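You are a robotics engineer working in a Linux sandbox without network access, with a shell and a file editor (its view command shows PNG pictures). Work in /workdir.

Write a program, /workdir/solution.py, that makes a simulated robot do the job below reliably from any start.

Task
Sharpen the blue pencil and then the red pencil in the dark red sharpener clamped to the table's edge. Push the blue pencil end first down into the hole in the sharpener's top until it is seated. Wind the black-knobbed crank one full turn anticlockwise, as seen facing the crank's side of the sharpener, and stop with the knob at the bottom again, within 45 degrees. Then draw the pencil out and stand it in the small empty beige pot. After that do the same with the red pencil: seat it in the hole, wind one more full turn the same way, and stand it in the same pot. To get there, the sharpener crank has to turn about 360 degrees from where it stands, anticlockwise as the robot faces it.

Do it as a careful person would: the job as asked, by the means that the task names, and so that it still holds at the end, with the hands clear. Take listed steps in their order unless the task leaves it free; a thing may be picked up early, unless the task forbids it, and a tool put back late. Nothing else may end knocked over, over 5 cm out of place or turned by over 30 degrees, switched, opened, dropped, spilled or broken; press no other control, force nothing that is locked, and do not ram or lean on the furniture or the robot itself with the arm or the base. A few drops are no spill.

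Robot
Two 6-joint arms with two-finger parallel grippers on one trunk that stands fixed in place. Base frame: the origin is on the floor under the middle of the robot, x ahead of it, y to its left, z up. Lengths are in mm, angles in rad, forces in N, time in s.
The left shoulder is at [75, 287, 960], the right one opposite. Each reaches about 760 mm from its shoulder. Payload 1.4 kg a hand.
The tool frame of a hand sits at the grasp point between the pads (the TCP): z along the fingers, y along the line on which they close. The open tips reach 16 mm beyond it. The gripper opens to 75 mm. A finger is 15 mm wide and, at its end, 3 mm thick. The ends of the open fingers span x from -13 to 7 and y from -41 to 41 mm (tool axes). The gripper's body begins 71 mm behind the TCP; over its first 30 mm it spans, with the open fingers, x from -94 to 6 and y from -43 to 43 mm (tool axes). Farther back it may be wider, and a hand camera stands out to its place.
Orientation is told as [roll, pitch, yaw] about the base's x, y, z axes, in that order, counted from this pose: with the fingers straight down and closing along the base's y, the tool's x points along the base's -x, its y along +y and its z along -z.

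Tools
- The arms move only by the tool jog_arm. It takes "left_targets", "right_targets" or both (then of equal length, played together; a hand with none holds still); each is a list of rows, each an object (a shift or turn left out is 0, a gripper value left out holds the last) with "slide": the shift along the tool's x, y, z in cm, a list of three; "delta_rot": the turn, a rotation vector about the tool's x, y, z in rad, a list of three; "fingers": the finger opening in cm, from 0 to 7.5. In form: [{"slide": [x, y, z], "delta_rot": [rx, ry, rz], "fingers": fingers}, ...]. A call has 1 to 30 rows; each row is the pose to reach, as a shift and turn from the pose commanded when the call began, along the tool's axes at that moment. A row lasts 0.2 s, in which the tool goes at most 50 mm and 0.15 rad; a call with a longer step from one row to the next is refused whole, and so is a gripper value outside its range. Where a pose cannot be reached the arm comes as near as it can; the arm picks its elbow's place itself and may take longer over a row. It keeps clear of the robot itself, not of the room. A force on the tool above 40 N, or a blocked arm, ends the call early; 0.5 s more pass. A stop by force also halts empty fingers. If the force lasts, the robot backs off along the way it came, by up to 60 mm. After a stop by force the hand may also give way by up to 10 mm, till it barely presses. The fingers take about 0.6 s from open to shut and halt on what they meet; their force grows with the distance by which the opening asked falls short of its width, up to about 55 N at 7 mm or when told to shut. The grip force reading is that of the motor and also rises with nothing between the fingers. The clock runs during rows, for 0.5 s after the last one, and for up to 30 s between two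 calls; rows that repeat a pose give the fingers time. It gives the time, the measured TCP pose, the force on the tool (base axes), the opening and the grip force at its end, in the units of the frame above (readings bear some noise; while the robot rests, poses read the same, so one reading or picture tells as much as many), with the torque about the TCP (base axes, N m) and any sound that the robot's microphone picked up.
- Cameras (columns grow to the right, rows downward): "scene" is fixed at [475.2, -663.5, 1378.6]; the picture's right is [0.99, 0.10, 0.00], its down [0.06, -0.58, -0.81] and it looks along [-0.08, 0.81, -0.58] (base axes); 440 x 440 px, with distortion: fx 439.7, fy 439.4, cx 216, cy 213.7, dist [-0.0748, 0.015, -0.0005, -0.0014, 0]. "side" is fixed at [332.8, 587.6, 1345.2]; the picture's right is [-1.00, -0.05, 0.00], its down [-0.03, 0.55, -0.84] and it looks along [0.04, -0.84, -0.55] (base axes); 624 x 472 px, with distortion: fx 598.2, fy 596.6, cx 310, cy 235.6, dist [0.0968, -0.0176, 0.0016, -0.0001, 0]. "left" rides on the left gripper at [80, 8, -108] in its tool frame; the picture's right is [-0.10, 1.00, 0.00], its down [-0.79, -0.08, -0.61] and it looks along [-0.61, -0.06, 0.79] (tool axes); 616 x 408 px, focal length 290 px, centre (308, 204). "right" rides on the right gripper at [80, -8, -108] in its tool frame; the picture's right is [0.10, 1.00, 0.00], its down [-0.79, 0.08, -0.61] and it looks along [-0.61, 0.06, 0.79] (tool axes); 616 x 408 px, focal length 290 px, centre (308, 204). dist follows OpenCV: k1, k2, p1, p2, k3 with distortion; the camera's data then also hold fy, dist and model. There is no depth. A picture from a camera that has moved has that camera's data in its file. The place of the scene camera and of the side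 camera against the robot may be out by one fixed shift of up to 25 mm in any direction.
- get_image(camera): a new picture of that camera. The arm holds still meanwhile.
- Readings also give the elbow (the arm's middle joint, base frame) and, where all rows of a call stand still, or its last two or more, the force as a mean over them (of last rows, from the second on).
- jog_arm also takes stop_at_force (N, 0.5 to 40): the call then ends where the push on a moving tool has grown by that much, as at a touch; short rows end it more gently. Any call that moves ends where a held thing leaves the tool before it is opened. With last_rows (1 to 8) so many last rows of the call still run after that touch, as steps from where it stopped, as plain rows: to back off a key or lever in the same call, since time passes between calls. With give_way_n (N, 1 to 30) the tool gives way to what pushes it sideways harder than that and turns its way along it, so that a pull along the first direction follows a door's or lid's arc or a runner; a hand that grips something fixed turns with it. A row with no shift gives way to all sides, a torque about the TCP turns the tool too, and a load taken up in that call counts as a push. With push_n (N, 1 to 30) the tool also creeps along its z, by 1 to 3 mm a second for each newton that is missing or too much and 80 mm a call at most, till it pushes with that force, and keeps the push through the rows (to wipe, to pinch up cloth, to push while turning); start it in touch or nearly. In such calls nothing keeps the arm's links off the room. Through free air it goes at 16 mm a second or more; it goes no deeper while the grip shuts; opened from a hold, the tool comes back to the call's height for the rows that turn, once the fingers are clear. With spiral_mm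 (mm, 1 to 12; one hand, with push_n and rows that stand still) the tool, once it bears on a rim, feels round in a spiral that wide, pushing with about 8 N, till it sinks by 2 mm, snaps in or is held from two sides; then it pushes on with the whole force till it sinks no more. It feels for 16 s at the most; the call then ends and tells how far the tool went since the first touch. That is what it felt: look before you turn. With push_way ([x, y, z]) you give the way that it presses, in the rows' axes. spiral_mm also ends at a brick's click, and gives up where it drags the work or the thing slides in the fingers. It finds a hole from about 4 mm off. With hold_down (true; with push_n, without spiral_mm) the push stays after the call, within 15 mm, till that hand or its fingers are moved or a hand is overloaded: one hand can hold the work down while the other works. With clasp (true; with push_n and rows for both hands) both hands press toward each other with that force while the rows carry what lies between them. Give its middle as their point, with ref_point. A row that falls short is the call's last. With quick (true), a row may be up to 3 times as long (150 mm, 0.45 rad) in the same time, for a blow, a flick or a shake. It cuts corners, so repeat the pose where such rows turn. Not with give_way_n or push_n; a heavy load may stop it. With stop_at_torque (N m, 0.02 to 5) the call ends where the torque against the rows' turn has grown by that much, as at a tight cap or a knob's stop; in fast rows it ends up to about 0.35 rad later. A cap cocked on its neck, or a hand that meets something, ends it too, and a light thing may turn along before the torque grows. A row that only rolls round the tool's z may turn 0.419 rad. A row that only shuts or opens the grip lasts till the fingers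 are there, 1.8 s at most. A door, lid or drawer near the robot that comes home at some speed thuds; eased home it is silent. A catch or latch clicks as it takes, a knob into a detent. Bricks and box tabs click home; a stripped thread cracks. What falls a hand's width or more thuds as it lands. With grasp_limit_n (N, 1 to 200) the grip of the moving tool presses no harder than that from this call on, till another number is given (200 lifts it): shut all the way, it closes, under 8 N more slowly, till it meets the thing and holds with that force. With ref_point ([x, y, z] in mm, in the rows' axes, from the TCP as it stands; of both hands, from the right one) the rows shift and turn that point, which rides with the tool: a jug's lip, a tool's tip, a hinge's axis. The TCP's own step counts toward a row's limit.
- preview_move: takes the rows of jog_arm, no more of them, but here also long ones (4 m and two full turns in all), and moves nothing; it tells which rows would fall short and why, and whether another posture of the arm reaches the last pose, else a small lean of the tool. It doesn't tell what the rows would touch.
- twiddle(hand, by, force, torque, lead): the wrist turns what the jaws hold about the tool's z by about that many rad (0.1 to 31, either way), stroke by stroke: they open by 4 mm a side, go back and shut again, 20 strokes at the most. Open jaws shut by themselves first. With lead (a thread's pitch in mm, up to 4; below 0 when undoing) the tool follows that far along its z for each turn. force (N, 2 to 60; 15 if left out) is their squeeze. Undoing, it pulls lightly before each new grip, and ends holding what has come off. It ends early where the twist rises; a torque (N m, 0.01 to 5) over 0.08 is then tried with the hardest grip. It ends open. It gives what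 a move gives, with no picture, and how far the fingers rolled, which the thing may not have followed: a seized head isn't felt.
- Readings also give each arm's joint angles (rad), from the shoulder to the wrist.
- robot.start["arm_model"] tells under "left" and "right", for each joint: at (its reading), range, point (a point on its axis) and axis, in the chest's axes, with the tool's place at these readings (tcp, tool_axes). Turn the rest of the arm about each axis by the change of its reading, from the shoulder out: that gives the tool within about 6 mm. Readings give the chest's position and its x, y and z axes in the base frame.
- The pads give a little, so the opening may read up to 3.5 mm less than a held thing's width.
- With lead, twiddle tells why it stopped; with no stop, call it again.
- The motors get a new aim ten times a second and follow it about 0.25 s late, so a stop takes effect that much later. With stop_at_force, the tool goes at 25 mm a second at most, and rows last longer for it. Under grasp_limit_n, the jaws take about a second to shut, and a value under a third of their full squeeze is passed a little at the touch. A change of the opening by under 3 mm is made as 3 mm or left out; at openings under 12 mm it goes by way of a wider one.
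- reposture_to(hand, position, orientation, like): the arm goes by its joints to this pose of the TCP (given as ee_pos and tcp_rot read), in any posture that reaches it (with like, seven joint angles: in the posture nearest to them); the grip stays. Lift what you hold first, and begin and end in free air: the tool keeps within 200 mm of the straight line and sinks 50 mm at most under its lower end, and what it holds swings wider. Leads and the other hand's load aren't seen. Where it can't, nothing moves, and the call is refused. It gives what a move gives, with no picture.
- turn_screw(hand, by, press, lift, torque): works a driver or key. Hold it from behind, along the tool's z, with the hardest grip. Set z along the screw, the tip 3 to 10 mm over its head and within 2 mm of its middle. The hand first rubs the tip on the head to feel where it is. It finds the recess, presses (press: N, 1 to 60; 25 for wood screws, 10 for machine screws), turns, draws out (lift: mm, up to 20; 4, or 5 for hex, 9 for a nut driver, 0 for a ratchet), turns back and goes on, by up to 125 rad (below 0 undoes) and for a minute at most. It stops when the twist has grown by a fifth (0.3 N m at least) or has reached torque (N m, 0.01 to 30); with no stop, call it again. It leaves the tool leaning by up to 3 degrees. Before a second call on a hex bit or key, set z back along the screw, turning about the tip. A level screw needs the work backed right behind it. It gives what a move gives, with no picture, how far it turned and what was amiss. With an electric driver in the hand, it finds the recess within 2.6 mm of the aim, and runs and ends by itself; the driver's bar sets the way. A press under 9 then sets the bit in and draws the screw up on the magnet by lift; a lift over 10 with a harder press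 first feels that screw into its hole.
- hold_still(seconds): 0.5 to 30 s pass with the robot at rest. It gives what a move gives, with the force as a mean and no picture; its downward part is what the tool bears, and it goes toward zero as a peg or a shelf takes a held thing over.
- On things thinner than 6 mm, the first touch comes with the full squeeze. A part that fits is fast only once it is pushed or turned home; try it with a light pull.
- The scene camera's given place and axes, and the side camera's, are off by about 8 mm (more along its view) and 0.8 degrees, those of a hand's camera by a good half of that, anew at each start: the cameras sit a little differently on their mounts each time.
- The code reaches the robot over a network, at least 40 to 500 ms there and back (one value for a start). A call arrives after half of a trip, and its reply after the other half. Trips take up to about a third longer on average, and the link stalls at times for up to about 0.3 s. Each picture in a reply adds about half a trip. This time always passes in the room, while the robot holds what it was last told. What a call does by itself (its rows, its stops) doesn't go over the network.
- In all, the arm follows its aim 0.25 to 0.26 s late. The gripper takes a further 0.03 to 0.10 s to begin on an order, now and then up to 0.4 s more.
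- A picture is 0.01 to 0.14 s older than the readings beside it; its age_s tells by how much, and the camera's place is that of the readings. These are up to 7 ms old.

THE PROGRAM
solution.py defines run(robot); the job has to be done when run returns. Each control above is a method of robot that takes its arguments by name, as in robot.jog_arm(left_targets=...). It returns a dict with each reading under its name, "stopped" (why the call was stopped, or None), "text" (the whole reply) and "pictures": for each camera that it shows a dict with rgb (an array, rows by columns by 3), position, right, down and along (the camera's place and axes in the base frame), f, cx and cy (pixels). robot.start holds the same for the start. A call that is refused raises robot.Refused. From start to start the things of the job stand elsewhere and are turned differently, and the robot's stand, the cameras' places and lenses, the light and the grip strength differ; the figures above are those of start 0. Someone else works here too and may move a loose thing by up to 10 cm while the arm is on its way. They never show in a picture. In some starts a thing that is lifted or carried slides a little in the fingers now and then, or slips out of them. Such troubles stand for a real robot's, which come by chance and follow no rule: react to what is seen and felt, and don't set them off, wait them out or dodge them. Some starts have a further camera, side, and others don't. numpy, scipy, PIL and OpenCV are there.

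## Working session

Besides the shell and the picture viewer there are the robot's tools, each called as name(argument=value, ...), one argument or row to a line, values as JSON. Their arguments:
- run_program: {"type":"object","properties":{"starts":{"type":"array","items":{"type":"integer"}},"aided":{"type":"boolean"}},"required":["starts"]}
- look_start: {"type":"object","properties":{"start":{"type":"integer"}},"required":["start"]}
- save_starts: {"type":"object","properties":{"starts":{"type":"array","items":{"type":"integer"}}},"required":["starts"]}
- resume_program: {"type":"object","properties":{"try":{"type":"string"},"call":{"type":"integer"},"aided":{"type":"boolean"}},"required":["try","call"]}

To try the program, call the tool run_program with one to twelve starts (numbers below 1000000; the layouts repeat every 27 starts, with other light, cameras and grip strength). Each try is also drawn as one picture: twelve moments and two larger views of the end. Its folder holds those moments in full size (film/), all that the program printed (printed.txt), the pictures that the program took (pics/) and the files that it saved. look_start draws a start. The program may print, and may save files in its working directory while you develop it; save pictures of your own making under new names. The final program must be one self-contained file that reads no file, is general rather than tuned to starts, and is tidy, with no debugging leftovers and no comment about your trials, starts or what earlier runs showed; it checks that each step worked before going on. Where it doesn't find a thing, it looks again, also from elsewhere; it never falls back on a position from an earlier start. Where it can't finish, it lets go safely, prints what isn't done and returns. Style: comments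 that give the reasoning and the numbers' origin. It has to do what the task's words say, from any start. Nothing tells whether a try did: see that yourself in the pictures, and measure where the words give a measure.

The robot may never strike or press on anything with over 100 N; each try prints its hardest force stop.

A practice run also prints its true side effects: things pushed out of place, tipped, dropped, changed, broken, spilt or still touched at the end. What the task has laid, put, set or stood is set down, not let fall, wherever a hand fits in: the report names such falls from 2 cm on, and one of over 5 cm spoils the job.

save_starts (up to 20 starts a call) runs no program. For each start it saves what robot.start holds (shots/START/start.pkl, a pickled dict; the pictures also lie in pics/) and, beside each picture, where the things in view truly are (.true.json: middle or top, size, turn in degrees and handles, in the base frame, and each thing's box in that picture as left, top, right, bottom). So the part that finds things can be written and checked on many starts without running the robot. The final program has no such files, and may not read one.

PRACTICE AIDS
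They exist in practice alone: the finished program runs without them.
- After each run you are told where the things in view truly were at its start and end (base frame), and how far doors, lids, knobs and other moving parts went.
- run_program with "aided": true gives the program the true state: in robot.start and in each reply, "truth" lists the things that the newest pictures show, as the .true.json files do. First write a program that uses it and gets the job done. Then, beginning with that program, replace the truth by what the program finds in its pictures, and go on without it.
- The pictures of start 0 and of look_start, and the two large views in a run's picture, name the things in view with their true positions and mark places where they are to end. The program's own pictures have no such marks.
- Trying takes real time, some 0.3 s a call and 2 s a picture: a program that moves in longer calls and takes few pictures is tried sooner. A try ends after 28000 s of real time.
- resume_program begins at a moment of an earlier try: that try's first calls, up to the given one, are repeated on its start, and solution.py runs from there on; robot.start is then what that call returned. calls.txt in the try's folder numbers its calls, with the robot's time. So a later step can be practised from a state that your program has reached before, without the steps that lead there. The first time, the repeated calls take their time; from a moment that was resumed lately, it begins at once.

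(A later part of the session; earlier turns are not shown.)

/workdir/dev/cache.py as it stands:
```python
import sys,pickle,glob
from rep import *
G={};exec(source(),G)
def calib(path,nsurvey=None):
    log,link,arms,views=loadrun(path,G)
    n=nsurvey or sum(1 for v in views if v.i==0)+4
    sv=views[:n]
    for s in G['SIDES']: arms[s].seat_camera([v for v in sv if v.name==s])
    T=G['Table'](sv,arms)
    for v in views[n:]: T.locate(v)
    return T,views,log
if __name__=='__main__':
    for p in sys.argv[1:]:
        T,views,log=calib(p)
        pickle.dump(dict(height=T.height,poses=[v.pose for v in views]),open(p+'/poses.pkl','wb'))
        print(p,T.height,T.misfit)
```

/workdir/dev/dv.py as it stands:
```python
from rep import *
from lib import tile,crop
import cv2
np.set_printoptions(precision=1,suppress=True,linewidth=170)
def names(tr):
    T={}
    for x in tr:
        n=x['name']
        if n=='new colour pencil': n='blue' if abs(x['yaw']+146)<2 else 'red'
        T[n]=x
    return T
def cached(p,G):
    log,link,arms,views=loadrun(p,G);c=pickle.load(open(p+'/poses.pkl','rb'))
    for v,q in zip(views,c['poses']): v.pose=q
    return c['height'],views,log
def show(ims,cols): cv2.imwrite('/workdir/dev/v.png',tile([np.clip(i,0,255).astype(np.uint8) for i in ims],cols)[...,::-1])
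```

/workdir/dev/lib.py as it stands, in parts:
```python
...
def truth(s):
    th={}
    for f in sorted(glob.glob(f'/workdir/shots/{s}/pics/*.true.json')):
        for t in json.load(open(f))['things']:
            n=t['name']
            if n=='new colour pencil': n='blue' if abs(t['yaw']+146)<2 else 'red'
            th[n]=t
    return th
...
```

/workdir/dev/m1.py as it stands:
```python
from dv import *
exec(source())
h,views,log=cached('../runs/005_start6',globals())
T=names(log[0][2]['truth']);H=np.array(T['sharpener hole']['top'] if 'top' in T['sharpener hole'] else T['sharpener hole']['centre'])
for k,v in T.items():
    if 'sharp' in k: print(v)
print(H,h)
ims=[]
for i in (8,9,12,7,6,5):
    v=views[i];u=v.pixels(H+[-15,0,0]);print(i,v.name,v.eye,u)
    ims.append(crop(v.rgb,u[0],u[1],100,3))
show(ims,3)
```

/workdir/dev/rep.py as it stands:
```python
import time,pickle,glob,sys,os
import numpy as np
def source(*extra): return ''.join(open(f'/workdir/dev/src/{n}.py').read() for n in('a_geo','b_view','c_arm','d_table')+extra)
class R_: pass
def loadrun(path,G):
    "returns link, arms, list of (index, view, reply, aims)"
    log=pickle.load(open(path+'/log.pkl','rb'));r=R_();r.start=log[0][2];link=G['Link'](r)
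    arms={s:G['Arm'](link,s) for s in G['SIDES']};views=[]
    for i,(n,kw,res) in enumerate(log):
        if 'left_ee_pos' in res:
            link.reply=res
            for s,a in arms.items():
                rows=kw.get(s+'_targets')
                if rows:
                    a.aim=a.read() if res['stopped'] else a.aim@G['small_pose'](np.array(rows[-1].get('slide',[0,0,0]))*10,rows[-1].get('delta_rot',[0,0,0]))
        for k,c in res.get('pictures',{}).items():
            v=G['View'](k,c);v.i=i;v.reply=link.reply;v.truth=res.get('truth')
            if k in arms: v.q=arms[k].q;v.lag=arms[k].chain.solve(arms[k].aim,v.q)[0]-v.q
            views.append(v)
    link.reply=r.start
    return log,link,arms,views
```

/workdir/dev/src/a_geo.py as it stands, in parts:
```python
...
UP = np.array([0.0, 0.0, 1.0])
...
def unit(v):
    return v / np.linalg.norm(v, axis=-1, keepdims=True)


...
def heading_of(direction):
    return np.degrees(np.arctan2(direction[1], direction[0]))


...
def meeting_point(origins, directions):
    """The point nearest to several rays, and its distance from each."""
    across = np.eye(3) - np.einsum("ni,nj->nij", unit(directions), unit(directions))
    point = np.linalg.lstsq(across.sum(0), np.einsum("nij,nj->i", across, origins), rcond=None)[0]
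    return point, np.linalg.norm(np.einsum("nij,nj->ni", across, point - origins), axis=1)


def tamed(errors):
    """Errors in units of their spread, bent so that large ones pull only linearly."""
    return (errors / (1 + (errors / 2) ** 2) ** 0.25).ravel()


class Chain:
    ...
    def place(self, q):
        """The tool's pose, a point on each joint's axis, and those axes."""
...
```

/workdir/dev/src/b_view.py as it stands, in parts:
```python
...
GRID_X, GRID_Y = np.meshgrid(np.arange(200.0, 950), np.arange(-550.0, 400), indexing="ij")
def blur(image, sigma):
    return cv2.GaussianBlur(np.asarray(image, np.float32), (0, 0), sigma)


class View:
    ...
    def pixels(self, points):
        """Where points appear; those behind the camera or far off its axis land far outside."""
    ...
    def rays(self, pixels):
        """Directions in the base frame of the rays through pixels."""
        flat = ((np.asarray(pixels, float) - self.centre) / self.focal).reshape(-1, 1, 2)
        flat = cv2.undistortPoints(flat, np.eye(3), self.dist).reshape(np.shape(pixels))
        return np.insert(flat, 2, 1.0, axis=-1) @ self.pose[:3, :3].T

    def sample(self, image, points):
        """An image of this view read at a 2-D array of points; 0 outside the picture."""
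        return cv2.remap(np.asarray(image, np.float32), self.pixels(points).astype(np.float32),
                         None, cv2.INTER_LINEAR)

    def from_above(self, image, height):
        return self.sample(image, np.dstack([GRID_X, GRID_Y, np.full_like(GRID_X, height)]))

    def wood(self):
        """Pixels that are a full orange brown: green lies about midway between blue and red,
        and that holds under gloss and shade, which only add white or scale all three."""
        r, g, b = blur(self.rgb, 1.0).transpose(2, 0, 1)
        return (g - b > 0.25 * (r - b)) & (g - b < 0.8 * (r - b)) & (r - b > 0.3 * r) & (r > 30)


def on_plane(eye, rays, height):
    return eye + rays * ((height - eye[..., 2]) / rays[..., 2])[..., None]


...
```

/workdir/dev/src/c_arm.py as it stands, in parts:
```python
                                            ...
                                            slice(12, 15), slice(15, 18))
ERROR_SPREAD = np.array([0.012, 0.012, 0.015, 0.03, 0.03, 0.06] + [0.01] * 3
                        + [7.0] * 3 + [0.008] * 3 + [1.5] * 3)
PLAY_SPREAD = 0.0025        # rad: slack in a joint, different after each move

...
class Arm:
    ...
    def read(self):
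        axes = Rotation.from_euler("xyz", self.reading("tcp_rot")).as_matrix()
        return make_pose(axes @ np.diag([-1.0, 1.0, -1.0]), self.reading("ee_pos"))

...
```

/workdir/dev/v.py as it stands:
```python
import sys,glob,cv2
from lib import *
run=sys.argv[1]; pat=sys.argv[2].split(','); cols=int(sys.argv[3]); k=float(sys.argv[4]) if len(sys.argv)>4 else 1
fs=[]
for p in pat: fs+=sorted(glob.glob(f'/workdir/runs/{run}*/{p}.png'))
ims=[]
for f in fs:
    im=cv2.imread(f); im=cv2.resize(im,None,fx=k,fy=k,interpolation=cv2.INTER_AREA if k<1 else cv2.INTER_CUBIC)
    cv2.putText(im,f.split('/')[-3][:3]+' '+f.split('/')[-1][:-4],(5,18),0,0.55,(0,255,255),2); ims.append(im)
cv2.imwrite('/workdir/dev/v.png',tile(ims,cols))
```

View /workdir/dev/v.png

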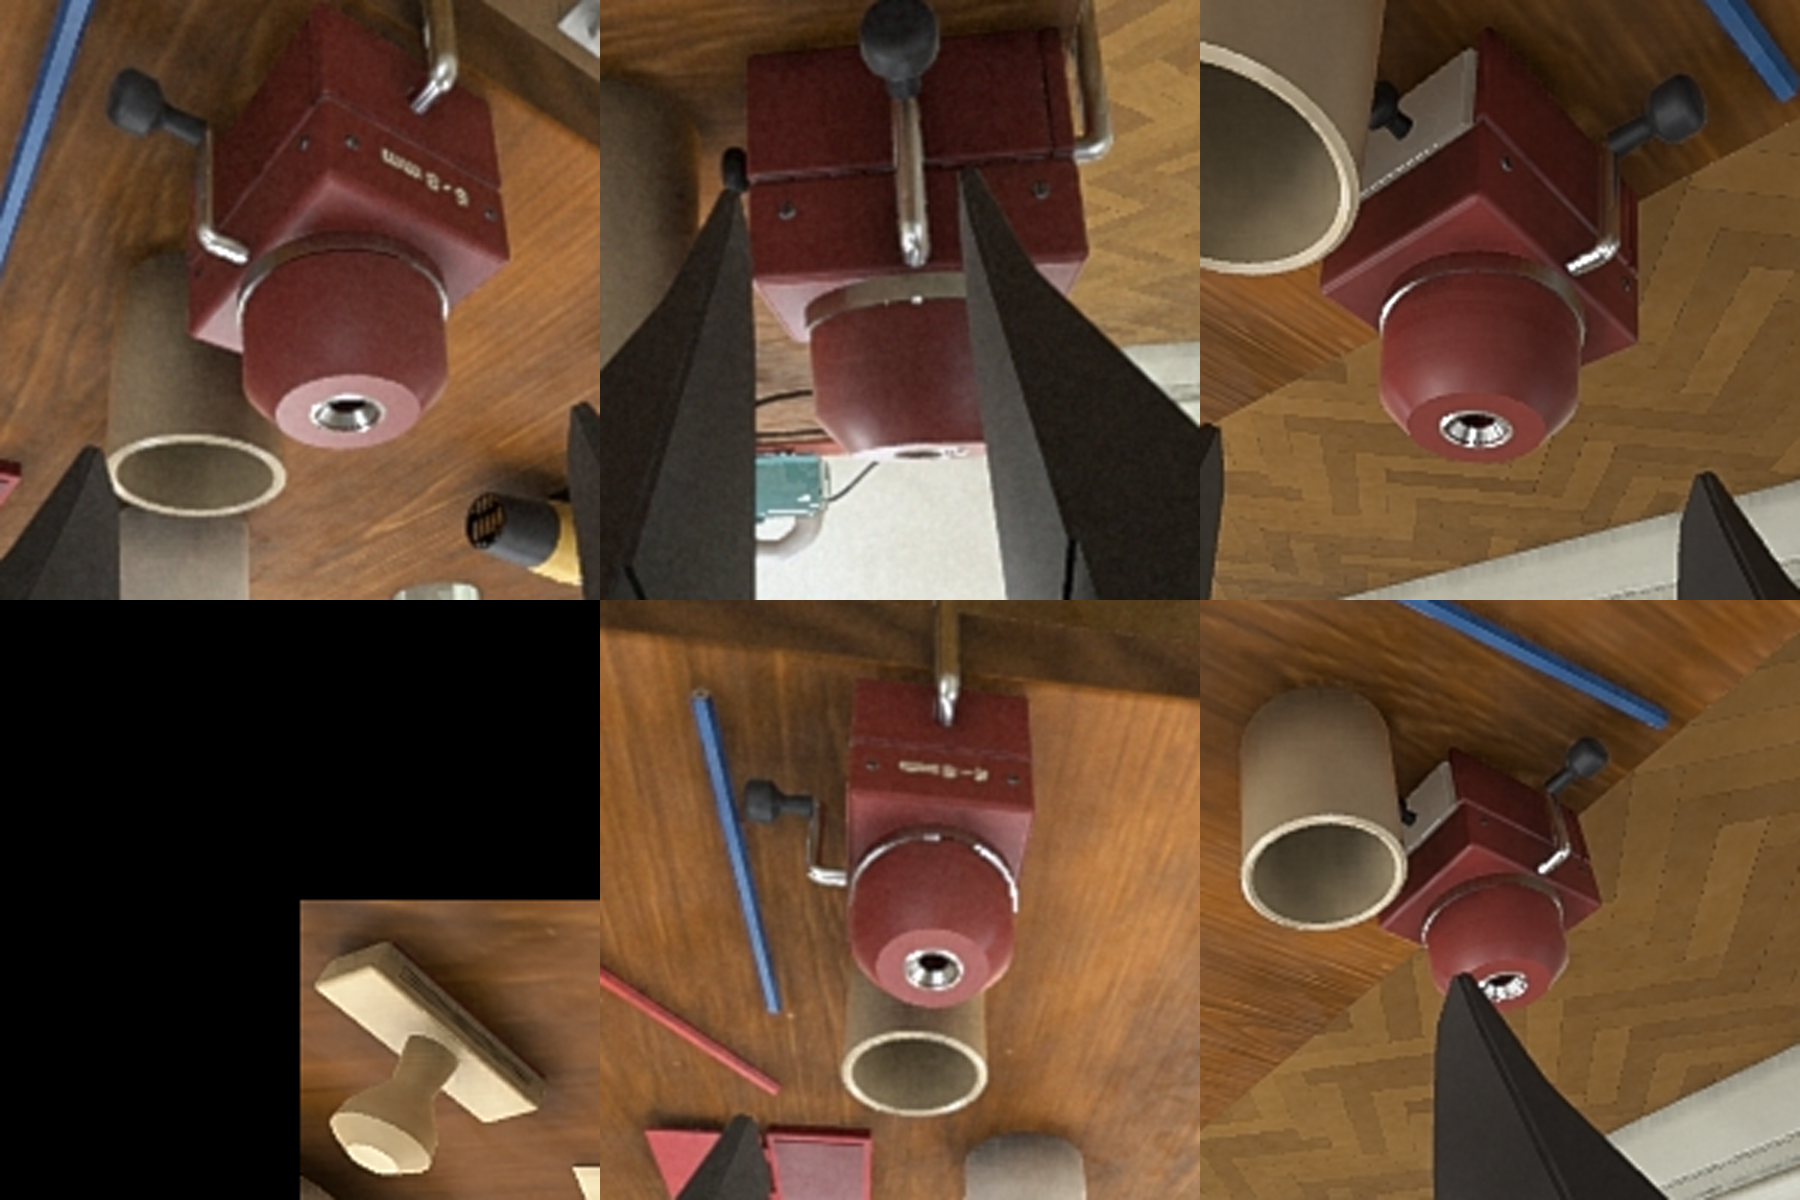

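```bash
cd /workdir/dev; cat >> m1.py <<'EOF'
cen={8:(0,0),9:(600,0),12:(1200,0),6:(600,600),5:(1200,600)}
def px(i,x,y):
    u=views[i].pixels(H+[-15,0,0]);return np.array([int(u[0])-100+(x-cen[i][0]+.5)/3-.5,int(u[1])-100+(y-cen[i][1]+.5)/3-.5])
def tri(name,*obs):
    p,d=meeting_point(np.array([views[i].eye for i,x,y in obs]),np.array([views[i].rays(px(i,x,y)) for i,x,y in obs]));print(name,p,p-H,d);return p
F=tri('funnel',(8,347,413),(12,1474,429),(6,933,969))
tri('knob',(8,136,101),(9,900,38),(12,1674,108),(6,762,802),(5,1587,759))
tri('bend',(8,207,240),(9,912,250),(12,1612,250),(6,813,875),(5,1563,855))
tri('stem/arm',(8,205,132),(12,1612,143),(6,813,806),(5,1550,782))
tri('corner -x+y',(8,325,188),(9,1087,258),(12,1638,338),(6,850,812))
tri('corner -x-y',(8,190,335),(9,752,280),(12,1478,200),(5,1474,848))
tri('pot rim',(8,197,476),(6,915,1074),(5,1323,871))
tri('drawer knob',(9,735,170),(12,1385,105),(5,1407,810))
print(T['brush pot'])
def wid(i,a,b,z): 
    v=views[i];return np.linalg.norm(on_plane(v.eye,v.rays(px(i,*a)),z)-on_plane(v.eye,v.rays(px(i,*b)),z))
print('ring',wid(8,(309,413),(386,413),F[2]),'top',wid(8,(275,411),(421,411),F[2]),'dome',wid(8,(243,360),(446,360),F[2]-12),'bore',wid(6,(917,964),(949,964),F[2]-4),'knob',wid(9,(860,38),(940,38),772),'pot in/out',wid(5,(1254,871),(1394,871),830),wid(5,(1242,871),(1406,871),830))
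EOF
python3 m1.py | tail -11
```

```text
5 right [ 269.9 -176.9 1071.1] [400.4 153.9]
funnel [476.8  79.1 847.7] [-3.2  4.1 35.7] [0.5 0.6 0.4]
knob [410.6  78.9 770.4] [-69.4   3.9 -41.6] [0.5 0.2 0.6 0.1 0.5]
bend [432.2  79.1 808. ] [-47.8   4.1  -4. ] [0.4 1.7 1.3 0.9 0.7]
stem/arm [430.1  78.3 768.7] [-49.9   3.3 -43.3] [1.1 0.9 0.5 1.6]
corner -x+y [444.8 115.3 811.3] [-35.2  40.3  -0.7] [1.  2.7 1.8 2.7]
corner -x-y [446.3  40.9 810.1] [-33.7 -34.1  -1.9] [0.3 0.8 0.4 0.7]
pot rim [476.7 -15.2 826.4] [ -3.3 -90.2  14.4] [0.7 0.3 0.9]
drawer knob [472.6  30.8 769.1] [ -7.4 -44.2 -42.9] [0.6 1.7 1.7]
{'name': 'brush pot', 'centre': [479.0, -19.0, 790.0], 'size': [66.0, 66.0, 80.0], 'yaw': -53.0, 'tilt': 0, 'foot_top_z': [750.0, 830.0]}
ring 21.53893510322315 top 40.672965056911494 dome 56.04510274687358 bore 11.428496602212343 knob 16.45337436037856 pot in/out 55.28920803563705 64.76736575499324
```

```bash
cd /workdir/dev; cat > m2.py <<'EOF'
from dv import *
exec(source())
def tint(v,c):
    r,g,b=blur(v.rgb,0.6).transpose(2,0,1)
    s=(r+g+b+40)
    return {'red':np.minimum(r-2*g+b,r-b)/s,'blue':(b-r)/s}[c]
ims=[]
for s,idx in ((14,(2,3,8)),(19,(2,3,12)),(2,(2,3,5))):
    h,views,log=cached(f'../runs/005_start{s}',globals())
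    for i in idx:
        v=views[i];im=np.hstack([v.rgb,np.dstack([tint(v,'red')*800,0*v.rgb[...,0],tint(v,'blue')*1200])]);ims.append(cv2.resize(np.clip(im,0,255),None,fx=640/im.shape[1],fy=640/im.shape[1],interpolation=cv2.INTER_AREA))
show(ims,3)
import lib
for s in range(27):
    T=lib.truth(s);g=lambda n:np.array(T[n].get('centre',T[n].get('top')))[:2] if n in T else None
    H=g('sharpener hole');print(s,H,'pot',g('brush pot'),g('brush pot')-H,[ (n,g(n)-g('brush pot')) for n in T if n not in('brush pot','sharpener hole','sharpener crank','red','blue') and np.linalg.norm(g(n)-g('brush pot'))<170])
EOF
python3 m2.py | sed 's/array//g'
```

```text
0 [530.  25.] pot [ 675. -122.] [ 145. -147.] []
1 [530. 125.] pot [678.  41.] [148. -84.] [('shavings drawer', ([-148.,   78.]))]
2 [480.  75.] pot [576.   7.] [ 96. -68.] [('shavings drawer', ([-96.,  62.]))]
3 [480.  25.] pot [ 489. -133.] [   9. -158.] [('shavings drawer', ([ -9., 152.])), ('glue pump bottle', ([  81., -147.]))]
4 [480. 125.] pot [ 685. -143.] [ 205. -268.] [('glue pump', ([-115.,  -51.])), ('glue pump bottle', ([-115.,  -37.]))]
5 [480.  25.] pot [ 513. -116.] [  33. -141.] [('shavings drawer', ([-33., 135.]))]
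6 [480.  75.] pot [479. -19.] [ -1. -94.] [('shavings drawer', ([ 1., 89.]))]
7 [480.  75.] pot [599.   1.] [119. -74.] [('shavings drawer', ([-119.,   69.]))]
8 [480. 125.] pot [629. -39.] [ 149. -164.] [('glue pump', ([ -59., -155.])), ('glue pump bottle', ([ -59., -141.]))]
9 [480. 125.] pot [575.  12.] [  95. -113.] [('shavings drawer', ([-95., 107.]))]
10 [480.  75.] pot [ 592. -110.] [ 112. -185.] [('glue pump', ([ -22., -134.])), ('glue pump bottle', ([ -22., -120.]))]
11 [480.  25.] pot [ 577. -185.] [  97. -210.] [('glue pump', ([  -7., -109.])), ('glue pump bottle', ([ -7., -95.]))]
12 [480. 125.] pot [628.  23.] [ 148. -102.] []
13 [480.  75.] pot [ 469. -103.] [ -11. -178.] [('ink pad', ([ -44., -147.])), ('glue pump bottle', ([ 101., -127.]))]
14 [480.  75.] pot [618. -75.] [ 138. -150.] [('glue pump bottle', ([ -48., -155.]))]
15 [480.  25.] pot [ 561. -168.] [  81. -193.] [('glue pump', ([   9., -126.])), ('glue pump bottle', ([   9., -112.]))]
16 [530.  75.] pot [ 620. -122.] [  90. -197.] [('glue pump', ([   0., -122.]))]
17 [530. 125.] pot [577. -53.] [  47. -178.] [('glue pump', ([  43., -141.])), ('glue pump bottle', ([  43., -127.]))]
18 [480.  75.] pot [540. -44.] [  60. -119.] [('shavings drawer', ([-60., 113.]))]
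19 [480.  25.] pot [ 470. -178.] [ -10. -203.] [('ink pad', ([ -45., -122.])), ('glue pump', ([ 100., -116.])), ('glue pump bottle', ([ 100., -102.]))]
20 [480.  75.] pot [622. -37.] [ 142. -112.] []
21 [480. 125.] pot [ 675. -114.] [ 195. -239.] [('glue pump', ([-105.,  -80.])), ('glue pump bottle', ([-105.,  -66.]))]
22 [480.  75.] pot [693.   5.] [213. -70.] []
23 [480.  75.] pot [579. -11.] [ 99. -86.] []
24 [480.  25.] pot [ 493. -151.] [  13. -176.] [('glue pump', ([  77., -143.])), ('ink pad', ([ -68., -149.])), ('glue pump bottle', ([  77., -129.]))]
25 [480.  25.] pot [631. -54.] [151. -79.] [('shavings drawer', ([-151.,   73.]))]
26 [530.  75.] pot [646. -44.] [ 116. -119.] [('shavings drawer', ([-116.,  113.]))]
```

View /workdir/dev/v.png

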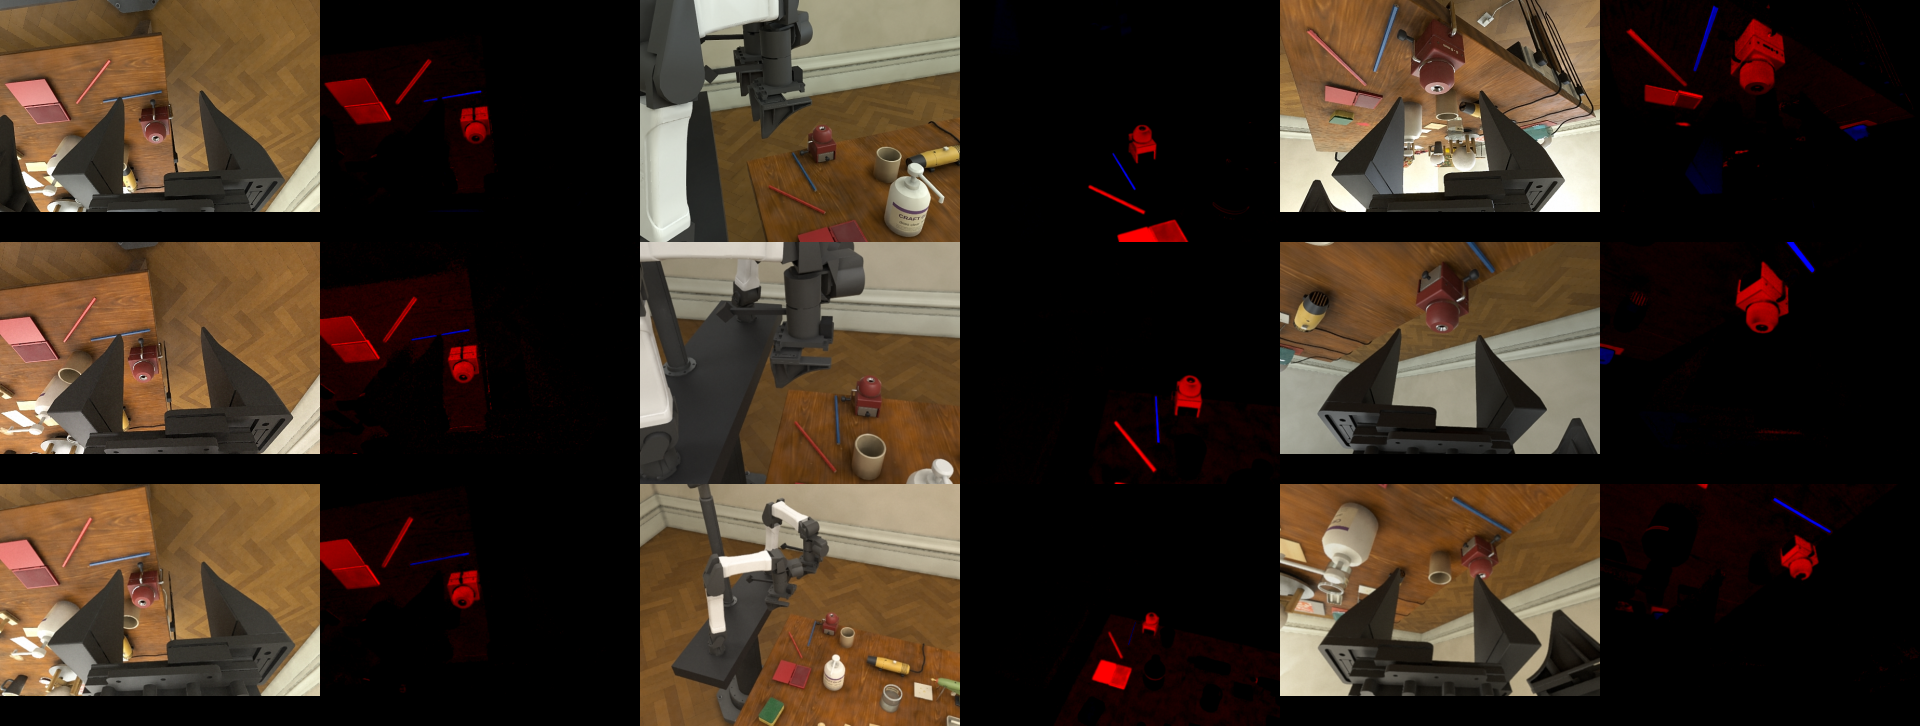

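```bash
cd /workdir/dev; cat > src/e_find.py <<'EOF'
# ---------------------------------------------------------------- finding things

# Sizes of the things (mm), measured in pictures that had been tied to the table.
PENCIL_LENGTH, PENCIL_WIDTH = 175.0, 7.5
FUNNEL_HEIGHT, FUNNEL_RADIUS, CROWN_RADIUS, BORE_DEPTH = 100.0, 10.5, 20.0, 38.0
KNOB_HEIGHT, KNOB_RADIUS, KNOB_OUT, CRANK_RADIUS = 22.0, 8.0, 66.0, 36.0
POT_HEIGHT, POT_INSIDE, POT_OUTSIDE, POT_FLOOR = 80.0, 28.0, 33.0, 5.0


def tint(view, colour):
    """How red, blue, black or pale each pixel is. The first two are 0 for grey and for wood,
    whose green lies midway between its red and blue, and about 0.2 for the paints."""
    r, g, b = blur(view.rgb, 0.6).transpose(2, 0, 1)
    light = r + g + b + 40      # the 40 keeps the grain of dark pixels from passing as colour
    if colour == "red":
        return np.maximum(np.minimum(r - 2 * g + b, r - b) / light, 0)
    if colour == "blue":
        return np.maximum((b - r) / light, 0)
    if colour == "black":
        return np.clip(2 - 12 * np.abs(r - b) / light, 0, 1) * np.clip(2.5 - light / 200, 0, 1)
    return np.log(light) / 3


def likeness(image, rings, step):
    """Normalised correlation with a round pattern, given as (from radius, to radius, value)."""
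    size = int(rings[-1][1] / step) + 1
    radius = step * np.hypot(*np.mgrid[-size:size + 1, -size:size + 1])
    parts = [np.clip(np.minimum(radius - a + step * (a == 0), b - radius) / step + 0.5, 0, 1)
             for a, b, _ in rings]
    mask = sum(parts) / np.sum(parts)
    pattern = sum(part * ring[2] for part, ring in zip(parts, rings)) / np.sum(parts)
    mean = pattern.sum()
    pattern = (pattern - mean * mask) / np.sqrt(mean - mean ** 2)
    spread = cv2.filter2D(image ** 2, -1, mask) - cv2.filter2D(image, -1, mask) ** 2
    return cv2.filter2D(image, -1, pattern) / np.sqrt(np.maximum(spread, 0) + 0.02 ** 2)


def find_round(views, images, rings, centre, reach, step, ball=False):
    """The place within reach (x, y, z) of centre on which most views agree for a level circle
    or a ball, and each view's likeness there. Sharper views count for more."""
    places = centre + np.stack(np.meshgrid(
        *[step * np.arange(-(r // step), r // step + 1) for r in reach], indexing="ij"), -1)
    votes, total = np.zeros((len(views),) + places.shape[:3]), 0
    for vote, view, image in zip(votes, views, images):
        sight = view.eye - centre
        normal = unit(sight) if ball else UP
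        if normal @ unit(sight) < 0.25:     # too flat a view of the circle
            continue
        across = unit(np.cross(normal, [1.0, 0.01, 0.0]))
        plane = step * np.array([across, np.cross(normal, across)])
        rays = places - view.eye
        met = (sight - rays * (sight @ normal / (rays @ normal))[..., None]) @ plane.T / step ** 2
        margin = rings[-1][1] / step + 2
        low, high = np.floor(met.min((0, 1, 2)) - margin), met.max((0, 1, 2)) + margin
        grid = np.dstack(np.mgrid[low[0]:high[0], low[1]:high[1]])
        like = likeness(view.sample(image, centre + grid @ plane), rings, step)
        vote[:] = ndimage.map_coordinates(like, np.moveaxis(met - low, -1, 0), order=1)
        total = total + np.maximum(vote, 0) ** 2 * min(1.0, view.focal[0] / np.linalg.norm(sight))
    best = np.unravel_index(np.argmax(total), places.shape[:3])
    return places[best], votes[(slice(None),) + best]


def find_hole(views, height):
    """The middle of the funnel's rim, or None. The sharpener is the one red thing that is tall:
    only there do all views meet red 75 mm up. Its funnel is a bare disc in a red crown."""
    reds = [np.minimum(tint(view, "red"), 0.12) for view in views]
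    tall = blur(sum(view.from_above(red / 0.12 - 2 * view.wood() * (red < 0.06), height + 75)
                    for view, red in zip(views, reds)), 10)
    spot = np.unravel_index(np.argmax(tall), tall.shape)
    hole = np.array([GRID_X[spot], GRID_Y[spot], height + FUNNEL_HEIGHT])
    rings = [(0, FUNNEL_RADIUS, 0), (FUNNEL_RADIUS, CROWN_RADIUS - 2, 1)]
    hole, _ = find_round(views, reds, rings, hole, (30, 30, 16), 1.5)
    hole, votes = find_round(views, reds, rings, hole, (3, 3, 3), 0.3)
    return hole if np.sum(votes > 0.5) >= 2 else None


def find_knob(views, near, reach):
    """The middle of the crank's knob, a black ball, or None."""
    blacks = [tint(view, "black") for view in views]
    rings = [(0, KNOB_RADIUS, 1), (KNOB_RADIUS, KNOB_RADIUS + 5, 0)]
    knob, _ = find_round(views, blacks, rings, near, reach, 1.5, ball=True)
    knob, votes = find_round(views, blacks, rings, knob, (3, 3, 3), 0.5, ball=True)
    find_knob.votes = votes
    return knob if np.sum(votes > 0.5) >= 2 else None


def find_pot(views, near, reach):
    """The middle of the pot's rim, or None. The rim faces the lamps, so it is a ring paler
    than what lies on either side."""
    pales = [tint(view, "pale") for view in views]
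    rings = [(POT_INSIDE - 6, POT_INSIDE, 0), (POT_INSIDE, POT_OUTSIDE, 1),
             (POT_OUTSIDE, POT_OUTSIDE + 4, 0)]
    pot, _ = find_round(views, pales, rings, near, reach, 2.0)
    pot, votes = find_round(views, pales, rings, pot, (4, 4, 4), 0.8)
    find_pot.votes = votes
    return pot if np.sum(votes > 0.4) >= 2 else None


def ridge(image, step):
    """What a pencil's width of each row has more than the stronger of its two sides."""
    core = ndimage.uniform_filter1d(image, int(5 / step) | 1, axis=1)
    side = round(8 / step)
    return np.maximum(core - np.maximum(np.roll(core, side, 1), np.roll(core, -side, 1)), 0)


def find_lying(views, colour, height):
    """Both ends, roughly, of the best stripe of that colour and a pencil's length on the table."""
    height += PENCIL_WIDTH / 2
    top = sum(view.from_above(np.minimum(tint(view, colour), 0.15), height) for view in views)
    top = cv2.copyMakeBorder(blur(top, 1)[::2, ::2], 120, 120, 70, 70, cv2.BORDER_CONSTANT)
    best = (-1, None)
    for angle in np.arange(0, 180, 2.0):
        turn = cv2.getRotationMatrix2D((top.shape[1] / 2, top.shape[0] / 2), angle, 1)
        score = cv2.blur(ridge(cv2.warpAffine(top, turn, top.shape[::-1]), 2),
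                         (1, int(PENCIL_LENGTH / 2)))
        _, most, _, (column, row) = cv2.minMaxLoc(score)
        if most > best[0]:
            ends = [[column, row + way * PENCIL_LENGTH / 4, 1] for way in (-1, 1)]
            best = (most, ends @ cv2.invertAffineTransform(turn).T)
    spots = 2 * (best[1][:, ::-1] - [120, 70]) + [GRID_X[0, 0], GRID_Y[0, 0]]
    return np.insert(spots, 2, height, axis=1)


ALONG = np.arange(-70.0, PENCIL_LENGTH + 70)       # stations (mm) from a pencil's first end


def strip(view, image, ends, reach):
    """The picture straightened along a pencil, at 1 mm along and 0.5 mm across, and the
    points at which it was read."""
    way = unit(ends[1] - ends[0])
    across = unit(np.cross(way, ends[0] - view.eye))
    offsets = np.arange(-reach - 12, reach + 12.1, 0.5)
    points = ends[0] + ALONG[:, None, None] * way + offsets[:, None] * across
    return view.sample(image, points), points


def trace(view, image, ends, reach):
    """Two points on sight lines that meet the pencil's axis, if 35 mm of it show within reach."""
    band, points = strip(view, image, ends, reach)
    crest = np.minimum(ridge(band, 0.5), 0.1)
    crest[:, :24] = crest[:, -24:] = 0
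    weight = np.where((ALONG > 0) & (ALONG < PENCIL_LENGTH), 1, 0.3)
    rows, middle = np.arange(len(ALONG)), len(ALONG) / 2
    best = (0, None)
    for slope in np.arange(-reach, reach + 0.1) * 4 / PENCIL_LENGTH:
        shear = np.array([[1, -slope, slope * middle], [0, 1, 0]])
        sums = weight @ cv2.warpAffine(crest, shear, crest.shape[::-1])
        if sums.max() > best[0]:
            best = (sums.max(), np.argmax(sums) + slope * (rows - middle))
    if best[1] is None:
        return None
    columns = np.clip(np.round(best[1]).astype(int)[:, None] + np.arange(-16, 17), 0,
                      band.shape[1] - 1)
    height = crest[rows, columns[:, 16]]
    good = ndimage.binary_erosion(height > max(0.025, 0.5 * height.max()), np.ones(7))
    if good.sum() < 35 - 6:
        return None
    # The flanks are taken at half height, so that a gleaming face doesn't pull the middle aside.
    cut = band[rows[:, None], columns][good]
    floor = np.maximum(cut[:, :3].mean(1), cut[:, -3:].mean(1))[:, None]
    cut = np.clip((cut - floor) / (np.ptp(cut, axis=1, keepdims=True) + 1e-3), 0.15, 0.5) - 0.1499
    rows, centres = rows[good], np.sum(cut * columns[good], 1) / cut.sum(1)
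    for limit in (3, 1.5):
        line = np.polyfit(rows, centres, 1)
        off = np.abs(np.polyval(line, rows) - centres)
        keep = off <= max(limit, np.percentile(off, 70))
        rows, centres = rows[keep], centres[keep]
    rows = np.percentile(rows, [10, 90]).astype(int)
    across = points[0, 1] - points[0, 0]
    return points[rows, 0] + np.polyval(line, rows)[:, None] * across


def find_pencil(views, colour, ends, doubt, reach, sure_end):
    """Both ends of the pencil that is within reach of a guess, or None. doubt(ends) gives the
    residuals of what else is known of its place. If it doesn't show in full, it is measured
    from the end sure_end (0 or 1). Also tells which views showed it."""
    images = [tint(view, colour) for view in views]
    traces = {i: trace(view, images[i], ends, reach) for i, view in enumerate(views)}
    traces = {i: points for i, points in traces.items() if points is not None}
    way = unit(ends[1] - ends[0])
    across = np.linalg.svd(way[None])[2][1:]

    def misses(line, i):
        rays = traces[i] - views[i].eye
        # Half a millimetre for the view's pose, and as much as 0.4 pixels cover.
        spread = 0.5 + 0.4 * np.linalg.norm(rays, axis=1) / views[i].focal[0]
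        return unit(np.cross(rays, line[1] - line[0])) @ (line[0] - views[i].eye) / spread

    def residuals(x):
        line = ends + x.reshape(2, 2) @ across
        return np.concatenate([doubt(line)] + [tamed(misses(line, i)) for i in traces])

    while traces:
        line = ends + least_squares(residuals, np.zeros(4)).x.reshape(2, 2) @ across
        worst = max(traces, key=lambda i: np.abs(misses(line, i)).max())
        if np.abs(misses(line, worst)).max() < 4:
            break
        del traces[worst]
    if not traces:
        return None, []
    shown = 0
    for i in traces:
        crest = ridge(strip(views[i], images[i], line, 2)[0], 0.5)[:, 24:-24].max(1)
        shown = np.maximum(shown, crest / np.percentile(crest[crest > 0.02], 60, method="lower")
                           if crest.max() > 0.02 else 0 * crest)
    shown = ndimage.binary_opening(shown > 0.45, np.ones(4))
    span = int(PENCIL_LENGTH) + 10
    first = np.argmax(np.convolve(shown, np.ones(span), "valid"))
    stations = ALONG[first:first + span][shown[first:first + span]]
    if not len(stations):
        return None, []
    starts = [stations[0] - 0.5, stations[-1] + 0.5 - PENCIL_LENGTH]
    find_pencil.info = (starts, {i: misses(line, i) for i in traces})
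    start = np.mean(starts) if starts[0] - starts[1] < 4 else starts[sure_end]
    way = unit(line[1] - line[0])
    return line[0] + np.outer([start, start + PENCIL_LENGTH], way), [views[i] for i in traces]


EOF
sed -i 's/^PLAY_SPREAD = 0.0025 /PLAY_SPREAD = 0.004  /; s/+ \[0.01\] \* 3$/+ [0.02] * 3/' src/c_arm.py
(python3 cache.py ../runs/005_start{0,2,4} & python3 cache.py ../runs/005_start{6,14,19}; wait)
cat > m3.py <<'EOF'
from dv import *
exec(source('e_find'))
for s in (0,2,4,6,14,19):
    h,views,log=cached(f'../runs/005_start{s}',globals())
    T=names(log[0][2]['truth']);H=np.array(T['sharpener hole']['top'])+[0,0,38]
    sv=views[:8];t=time.time()
    hole=find_hole(sv,h);t1=time.time();print(s,'h %.1f'%h,'hole',hole-H,'all',find_hole(views,h)-hole,'%.1fs'%(t1-t))
    off=hole-H;t=time.time()
    k=find_knob(sv,hole+[-66,0,-78],(20,30,12));print('  knob',k-hole,find_knob.votes,'%.1fs'%(time.time()-t));t=time.time()
    p=find_pot(sv,np.array([600,-100,h+80]),(300,400,4));print('  pot',p-off-T['brush pot']['centre']-[0,0,40],find_pot.votes,'%.1fs'%(time.time()-t))
    for c in('blue','red'):
        t=time.time();e=find_lying(sv,c,h);t1=time.time()
        e2,vs=find_pencil(sv,c,e,lambda l:(l[:,2]-h-3.7)/1.0,15,1)
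        print('  ',c,e.mean(0)-off-T[c]['centre'],e2.mean(0)-off-T[c]['centre'],'dir %.1f'%(heading_of(e2[1]-e2[0])%180),len(vs),np.array(find_pencil.info[0]),np.abs(list(find_pencil.info[1].values())).max(1),'%.1f %.1fs'%(t1-t,time.time()-t1))
EOF
python3 m3.py
```

```text
../runs/005_start6 748.7179880476324 0.3745208244051256
../runs/005_start14 741.2823099853653 0.37155738759122503
../runs/005_start19 747.9464966362442 0.3703347958082648
../runs/005_start0 746.2626584936054 0.322859699261139
../runs/005_start2 751.9818934741791 0.37794937202411427
../runs/005_start4 745.2145707108507 0.34590125088229984
0 h 746.3 hole [ 5.5 -2.2 -3.7] all [ 0.3  0.3 -0.3] 0.9s
  knob [-65.5   0.5 -77. ] [0.8 0.8 0.8 0.8 0.8 0.8 0.8 0. ] 0.1s
  pot [-0.5 -1.   0. ] [0.6 0.4 0.2 0.7 0.6 0.3 0.2 0.8] 0.9s
   blue [-1.5 -0.2  0.8] [-0.6 -0.2  0.5] dir 93.9 7 [-0.5  0.5] [0.4 0.1 0.1 0.2 0.4 0.1 0.4] 0.9 0.1s
   red [-1.4  1.9  0.8] [-0.3  0.8  0.2] dir 130.1 7 [-2.5  5.5] [1.  1.7 0.7 0.9 1.3 2.8 0.5] 0.9 0.1s
2 h 752.0 hole [7.5 3.3 2. ] all [ 0.1 -0.1 -0.3] 1.0s
  knob [-65.  -1. -78.] [0.7 0.4 0.8 0.5 0.8 0.7 0.7 0. ] 0.1s
  pot [ 1.3  0.5 -0.8] [0.6 0.6 0.3 0.6 0.7 0.7 0.7 0.7] 1.2s
   blue [ 0.6 -0.8  0.8] [ 0.6 -0.8  0.5] dir 94.5 7 [-0.5  0.5] [0.1 0.3 0.1 0.3 0.6 0.1 0.2] 1.1 0.2s
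   red [ 1.6 -0.   0.8] [ 1.5 -0.8  0.5] dir 130.4 6 [-2.5  3.5] [0.2 0.2 0.2 0.2 0.3 0.1] 1.0 0.2s
4 h 745.2 hole [-12.3   0.2  -4.5] all [-0.1  0.  -0.3] 1.0s
  knob [-66.   0. -78.] [0.6 0.8 0.8 0.8 0.8 0.8 0.7 0. ] 0.1s
  pot [ 0.5 -0.4 -0.3] [0.6 0.2 0.  0.6 0.6 0.1 0.2 0.6] 1.4s
   blue [-0.9 -1.1  0.5] [-0.6 -0.   0.2] dir 94.1 7 [-2.5  0.5] [0.3 0.2 0.2 0.  0.4 0.  0.3] 1.1 0.1s
   red [0.  0.4 0.5] [-0.7 -0.2  0.3] dir 130.0 7 [-4.5  4.5] [0.  0.1 0.1 0.2 0.3 0.2 0.2] 1.0 0.2s
6 h 748.7 hole [-3.7  3.3 -1.9] all [0.1 0.1 0.3] 0.8s
  knob [-66.   -1.  -76.5] [0.7 0.7 0.8 0.7 0.8 0.8 0.7 0. ] 0.1s
  pot [ 1.5 -0.3 -0.2] [ 0.6  0.7  0.3  0.6  0.6  0.7  0.7 -0. ] 1.1s
   blue [-0.3  0.4  1.4] [ 0.5 -0.6  1.1] dir 94.6 7 [0.5 1.5] [0.1 0.  0.1 0.3 0.3 0.1 0.1] 1.2 0.1s
   red [ 0.  -0.3  1.4] [ 1.3 -0.5  1.2] dir 130.5 6 [-2.5  4.5] [0.1 0.1 0.1 0.1 0.4 0.2] 1.1 0.2s
14 h 741.3 hole [-8.7 -0.1 -8.1] all [ 0.  -0.2 -0.3] 0.9s
  knob [-65.5  -0.5 -78. ] [0.5 0.8 0.8 0.8 0.8 0.8 0.7 0. ] 0.1s
  pot [ 1.5 -1.7 -0.6] [0.6 0.7 0.2 0.7 0.6 0.7 0.5 0.7] 1.1s
   blue [-1.  -0.6  0.1] [-0.7 -0.6 -0.1] dir 94.1 7 [-1.5  1.5] [0.3 0.2 0.2 0.1 0.3 0.  0.3] 1.1 0.1s
   red [-1.1 -2.1  0.1] [-0.1 -2.5  0. ] dir 129.9 7 [-2.5  4.5] [0.2 0.3 0.2 0.2 0.5 0.6 0.2] 0.7 0.1s
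19 h 747.9 hole [ 0.   5.8 -2.1] all [ 0.2  0.  -0.3] 1.2s
  knob [-65.5  -1.5 -77. ] [0.7 0.8 0.8 0.7 0.8 0.8 0.6 0. ] 0.1s
  pot [ 4.  -0.6  0. ] [0.6 0.7 0.4 0.7 0.7 0.7 0.6 0. ] 1.4s
   blue [ 1.3 -1.8  0.8] [ 0.9 -1.3  0.4] dir 95.2 7 [-1.5  0.5] [0.2 0.2 0.3 0.1 0.5 0.2 0.5] 1.1 0.1s
   red [ 4.2 -5.3  0.8] [ 3.  -2.4  0.4] dir 131.1 6 [-5.5 -0.5] [0.4 0.1 0.1 0.3 0.4 0.2] 1.0 0.2s
```

```bash
cd /workdir/dev; ls ../runs/004_start0/pics/*.png | xargs -n1 basename | tr '\n' ' '; cat e2.py | head -40; python3 v.py 004_start0 "pics/*side" 3 1
```

```text
000_left.png 000_right.png 000_scene.png 000_side.png 042_left.png 043_side.png 044_scene.png 046_left.png 047_right.png 050_left.png 051_side.png 052_scene.png 054_left.png def run(robot):
    b=Bot(robot)
    rng=np.random.default_rng(1)
    C={h:list(b.pose(h)) for h in('left','right')}
    def cgo(T):
        n=1
        for h,(p,R) in T.items():
            n=max(n,int(np.ceil(np.linalg.norm(p-C[h][0])/30)),int(np.ceil(np.linalg.norm(rv(C[h][1].T@R))/0.1)))
        kw={}
        for h,(p,R) in T.items():
            d=C[h][1].T@(p-C[h][0]);w=rv(C[h][1].T@R)
            kw[h+'_targets']=[dict(slide=list(d*k/n/10),delta_rot=list(w*k/n)) for k in range(1,n+1)]
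            C[h]=[p,R]
        r=b.call('jog_arm',**kw); r['C']={h:tuple(C[h]) for h in C}
        if r['stopped']: print(r['stopped'])
    try:
        for pitch,c in((10,[380,150,900]),(85,[520,150,980])):
            for sc in(30,30,30,30,30,30,8,8,8,8,8,3,3,3,3):
                T={}
                for h,sg in(('left',1),('right',-1)):
                    T[h]=(np.array(c)*[1,sg,1]+rng.uniform(-1,1,3)*sc,Rot.from_rotvec(rng.uniform(-1,1,3)*sc/200).as_matrix()@pitched(-15*sg,pitch))
                cgo(T)
            r=b.call('hold_still',seconds=2); r['C']={h:tuple(C[h]) for h in C}
        if abs(b.last['clock'])>0 and robot.start['pictures']['scene']['f']>439.6 and robot.start['pictures']['scene']['f']<439.8:
            cgo({'left':(np.array([330,250,1000.]),pitched(-45,30)),'right':(np.array([480,-80,950.]),pitched(45,90))})
            b.pic('left');b.pic('side');b.pic('scene')
            b.grip('right',7);b.pic('left');b.pic('right')
            cgo({'left':(np.array([380,120,930.]),pitched(-70,40)),'right':(np.array([380,-80,900.]),pitched(20,0))})
            b.pic('left');b.pic('side');b.pic('scene');b.grip('right',75);b.pic('left')
    finally: b.save()
```

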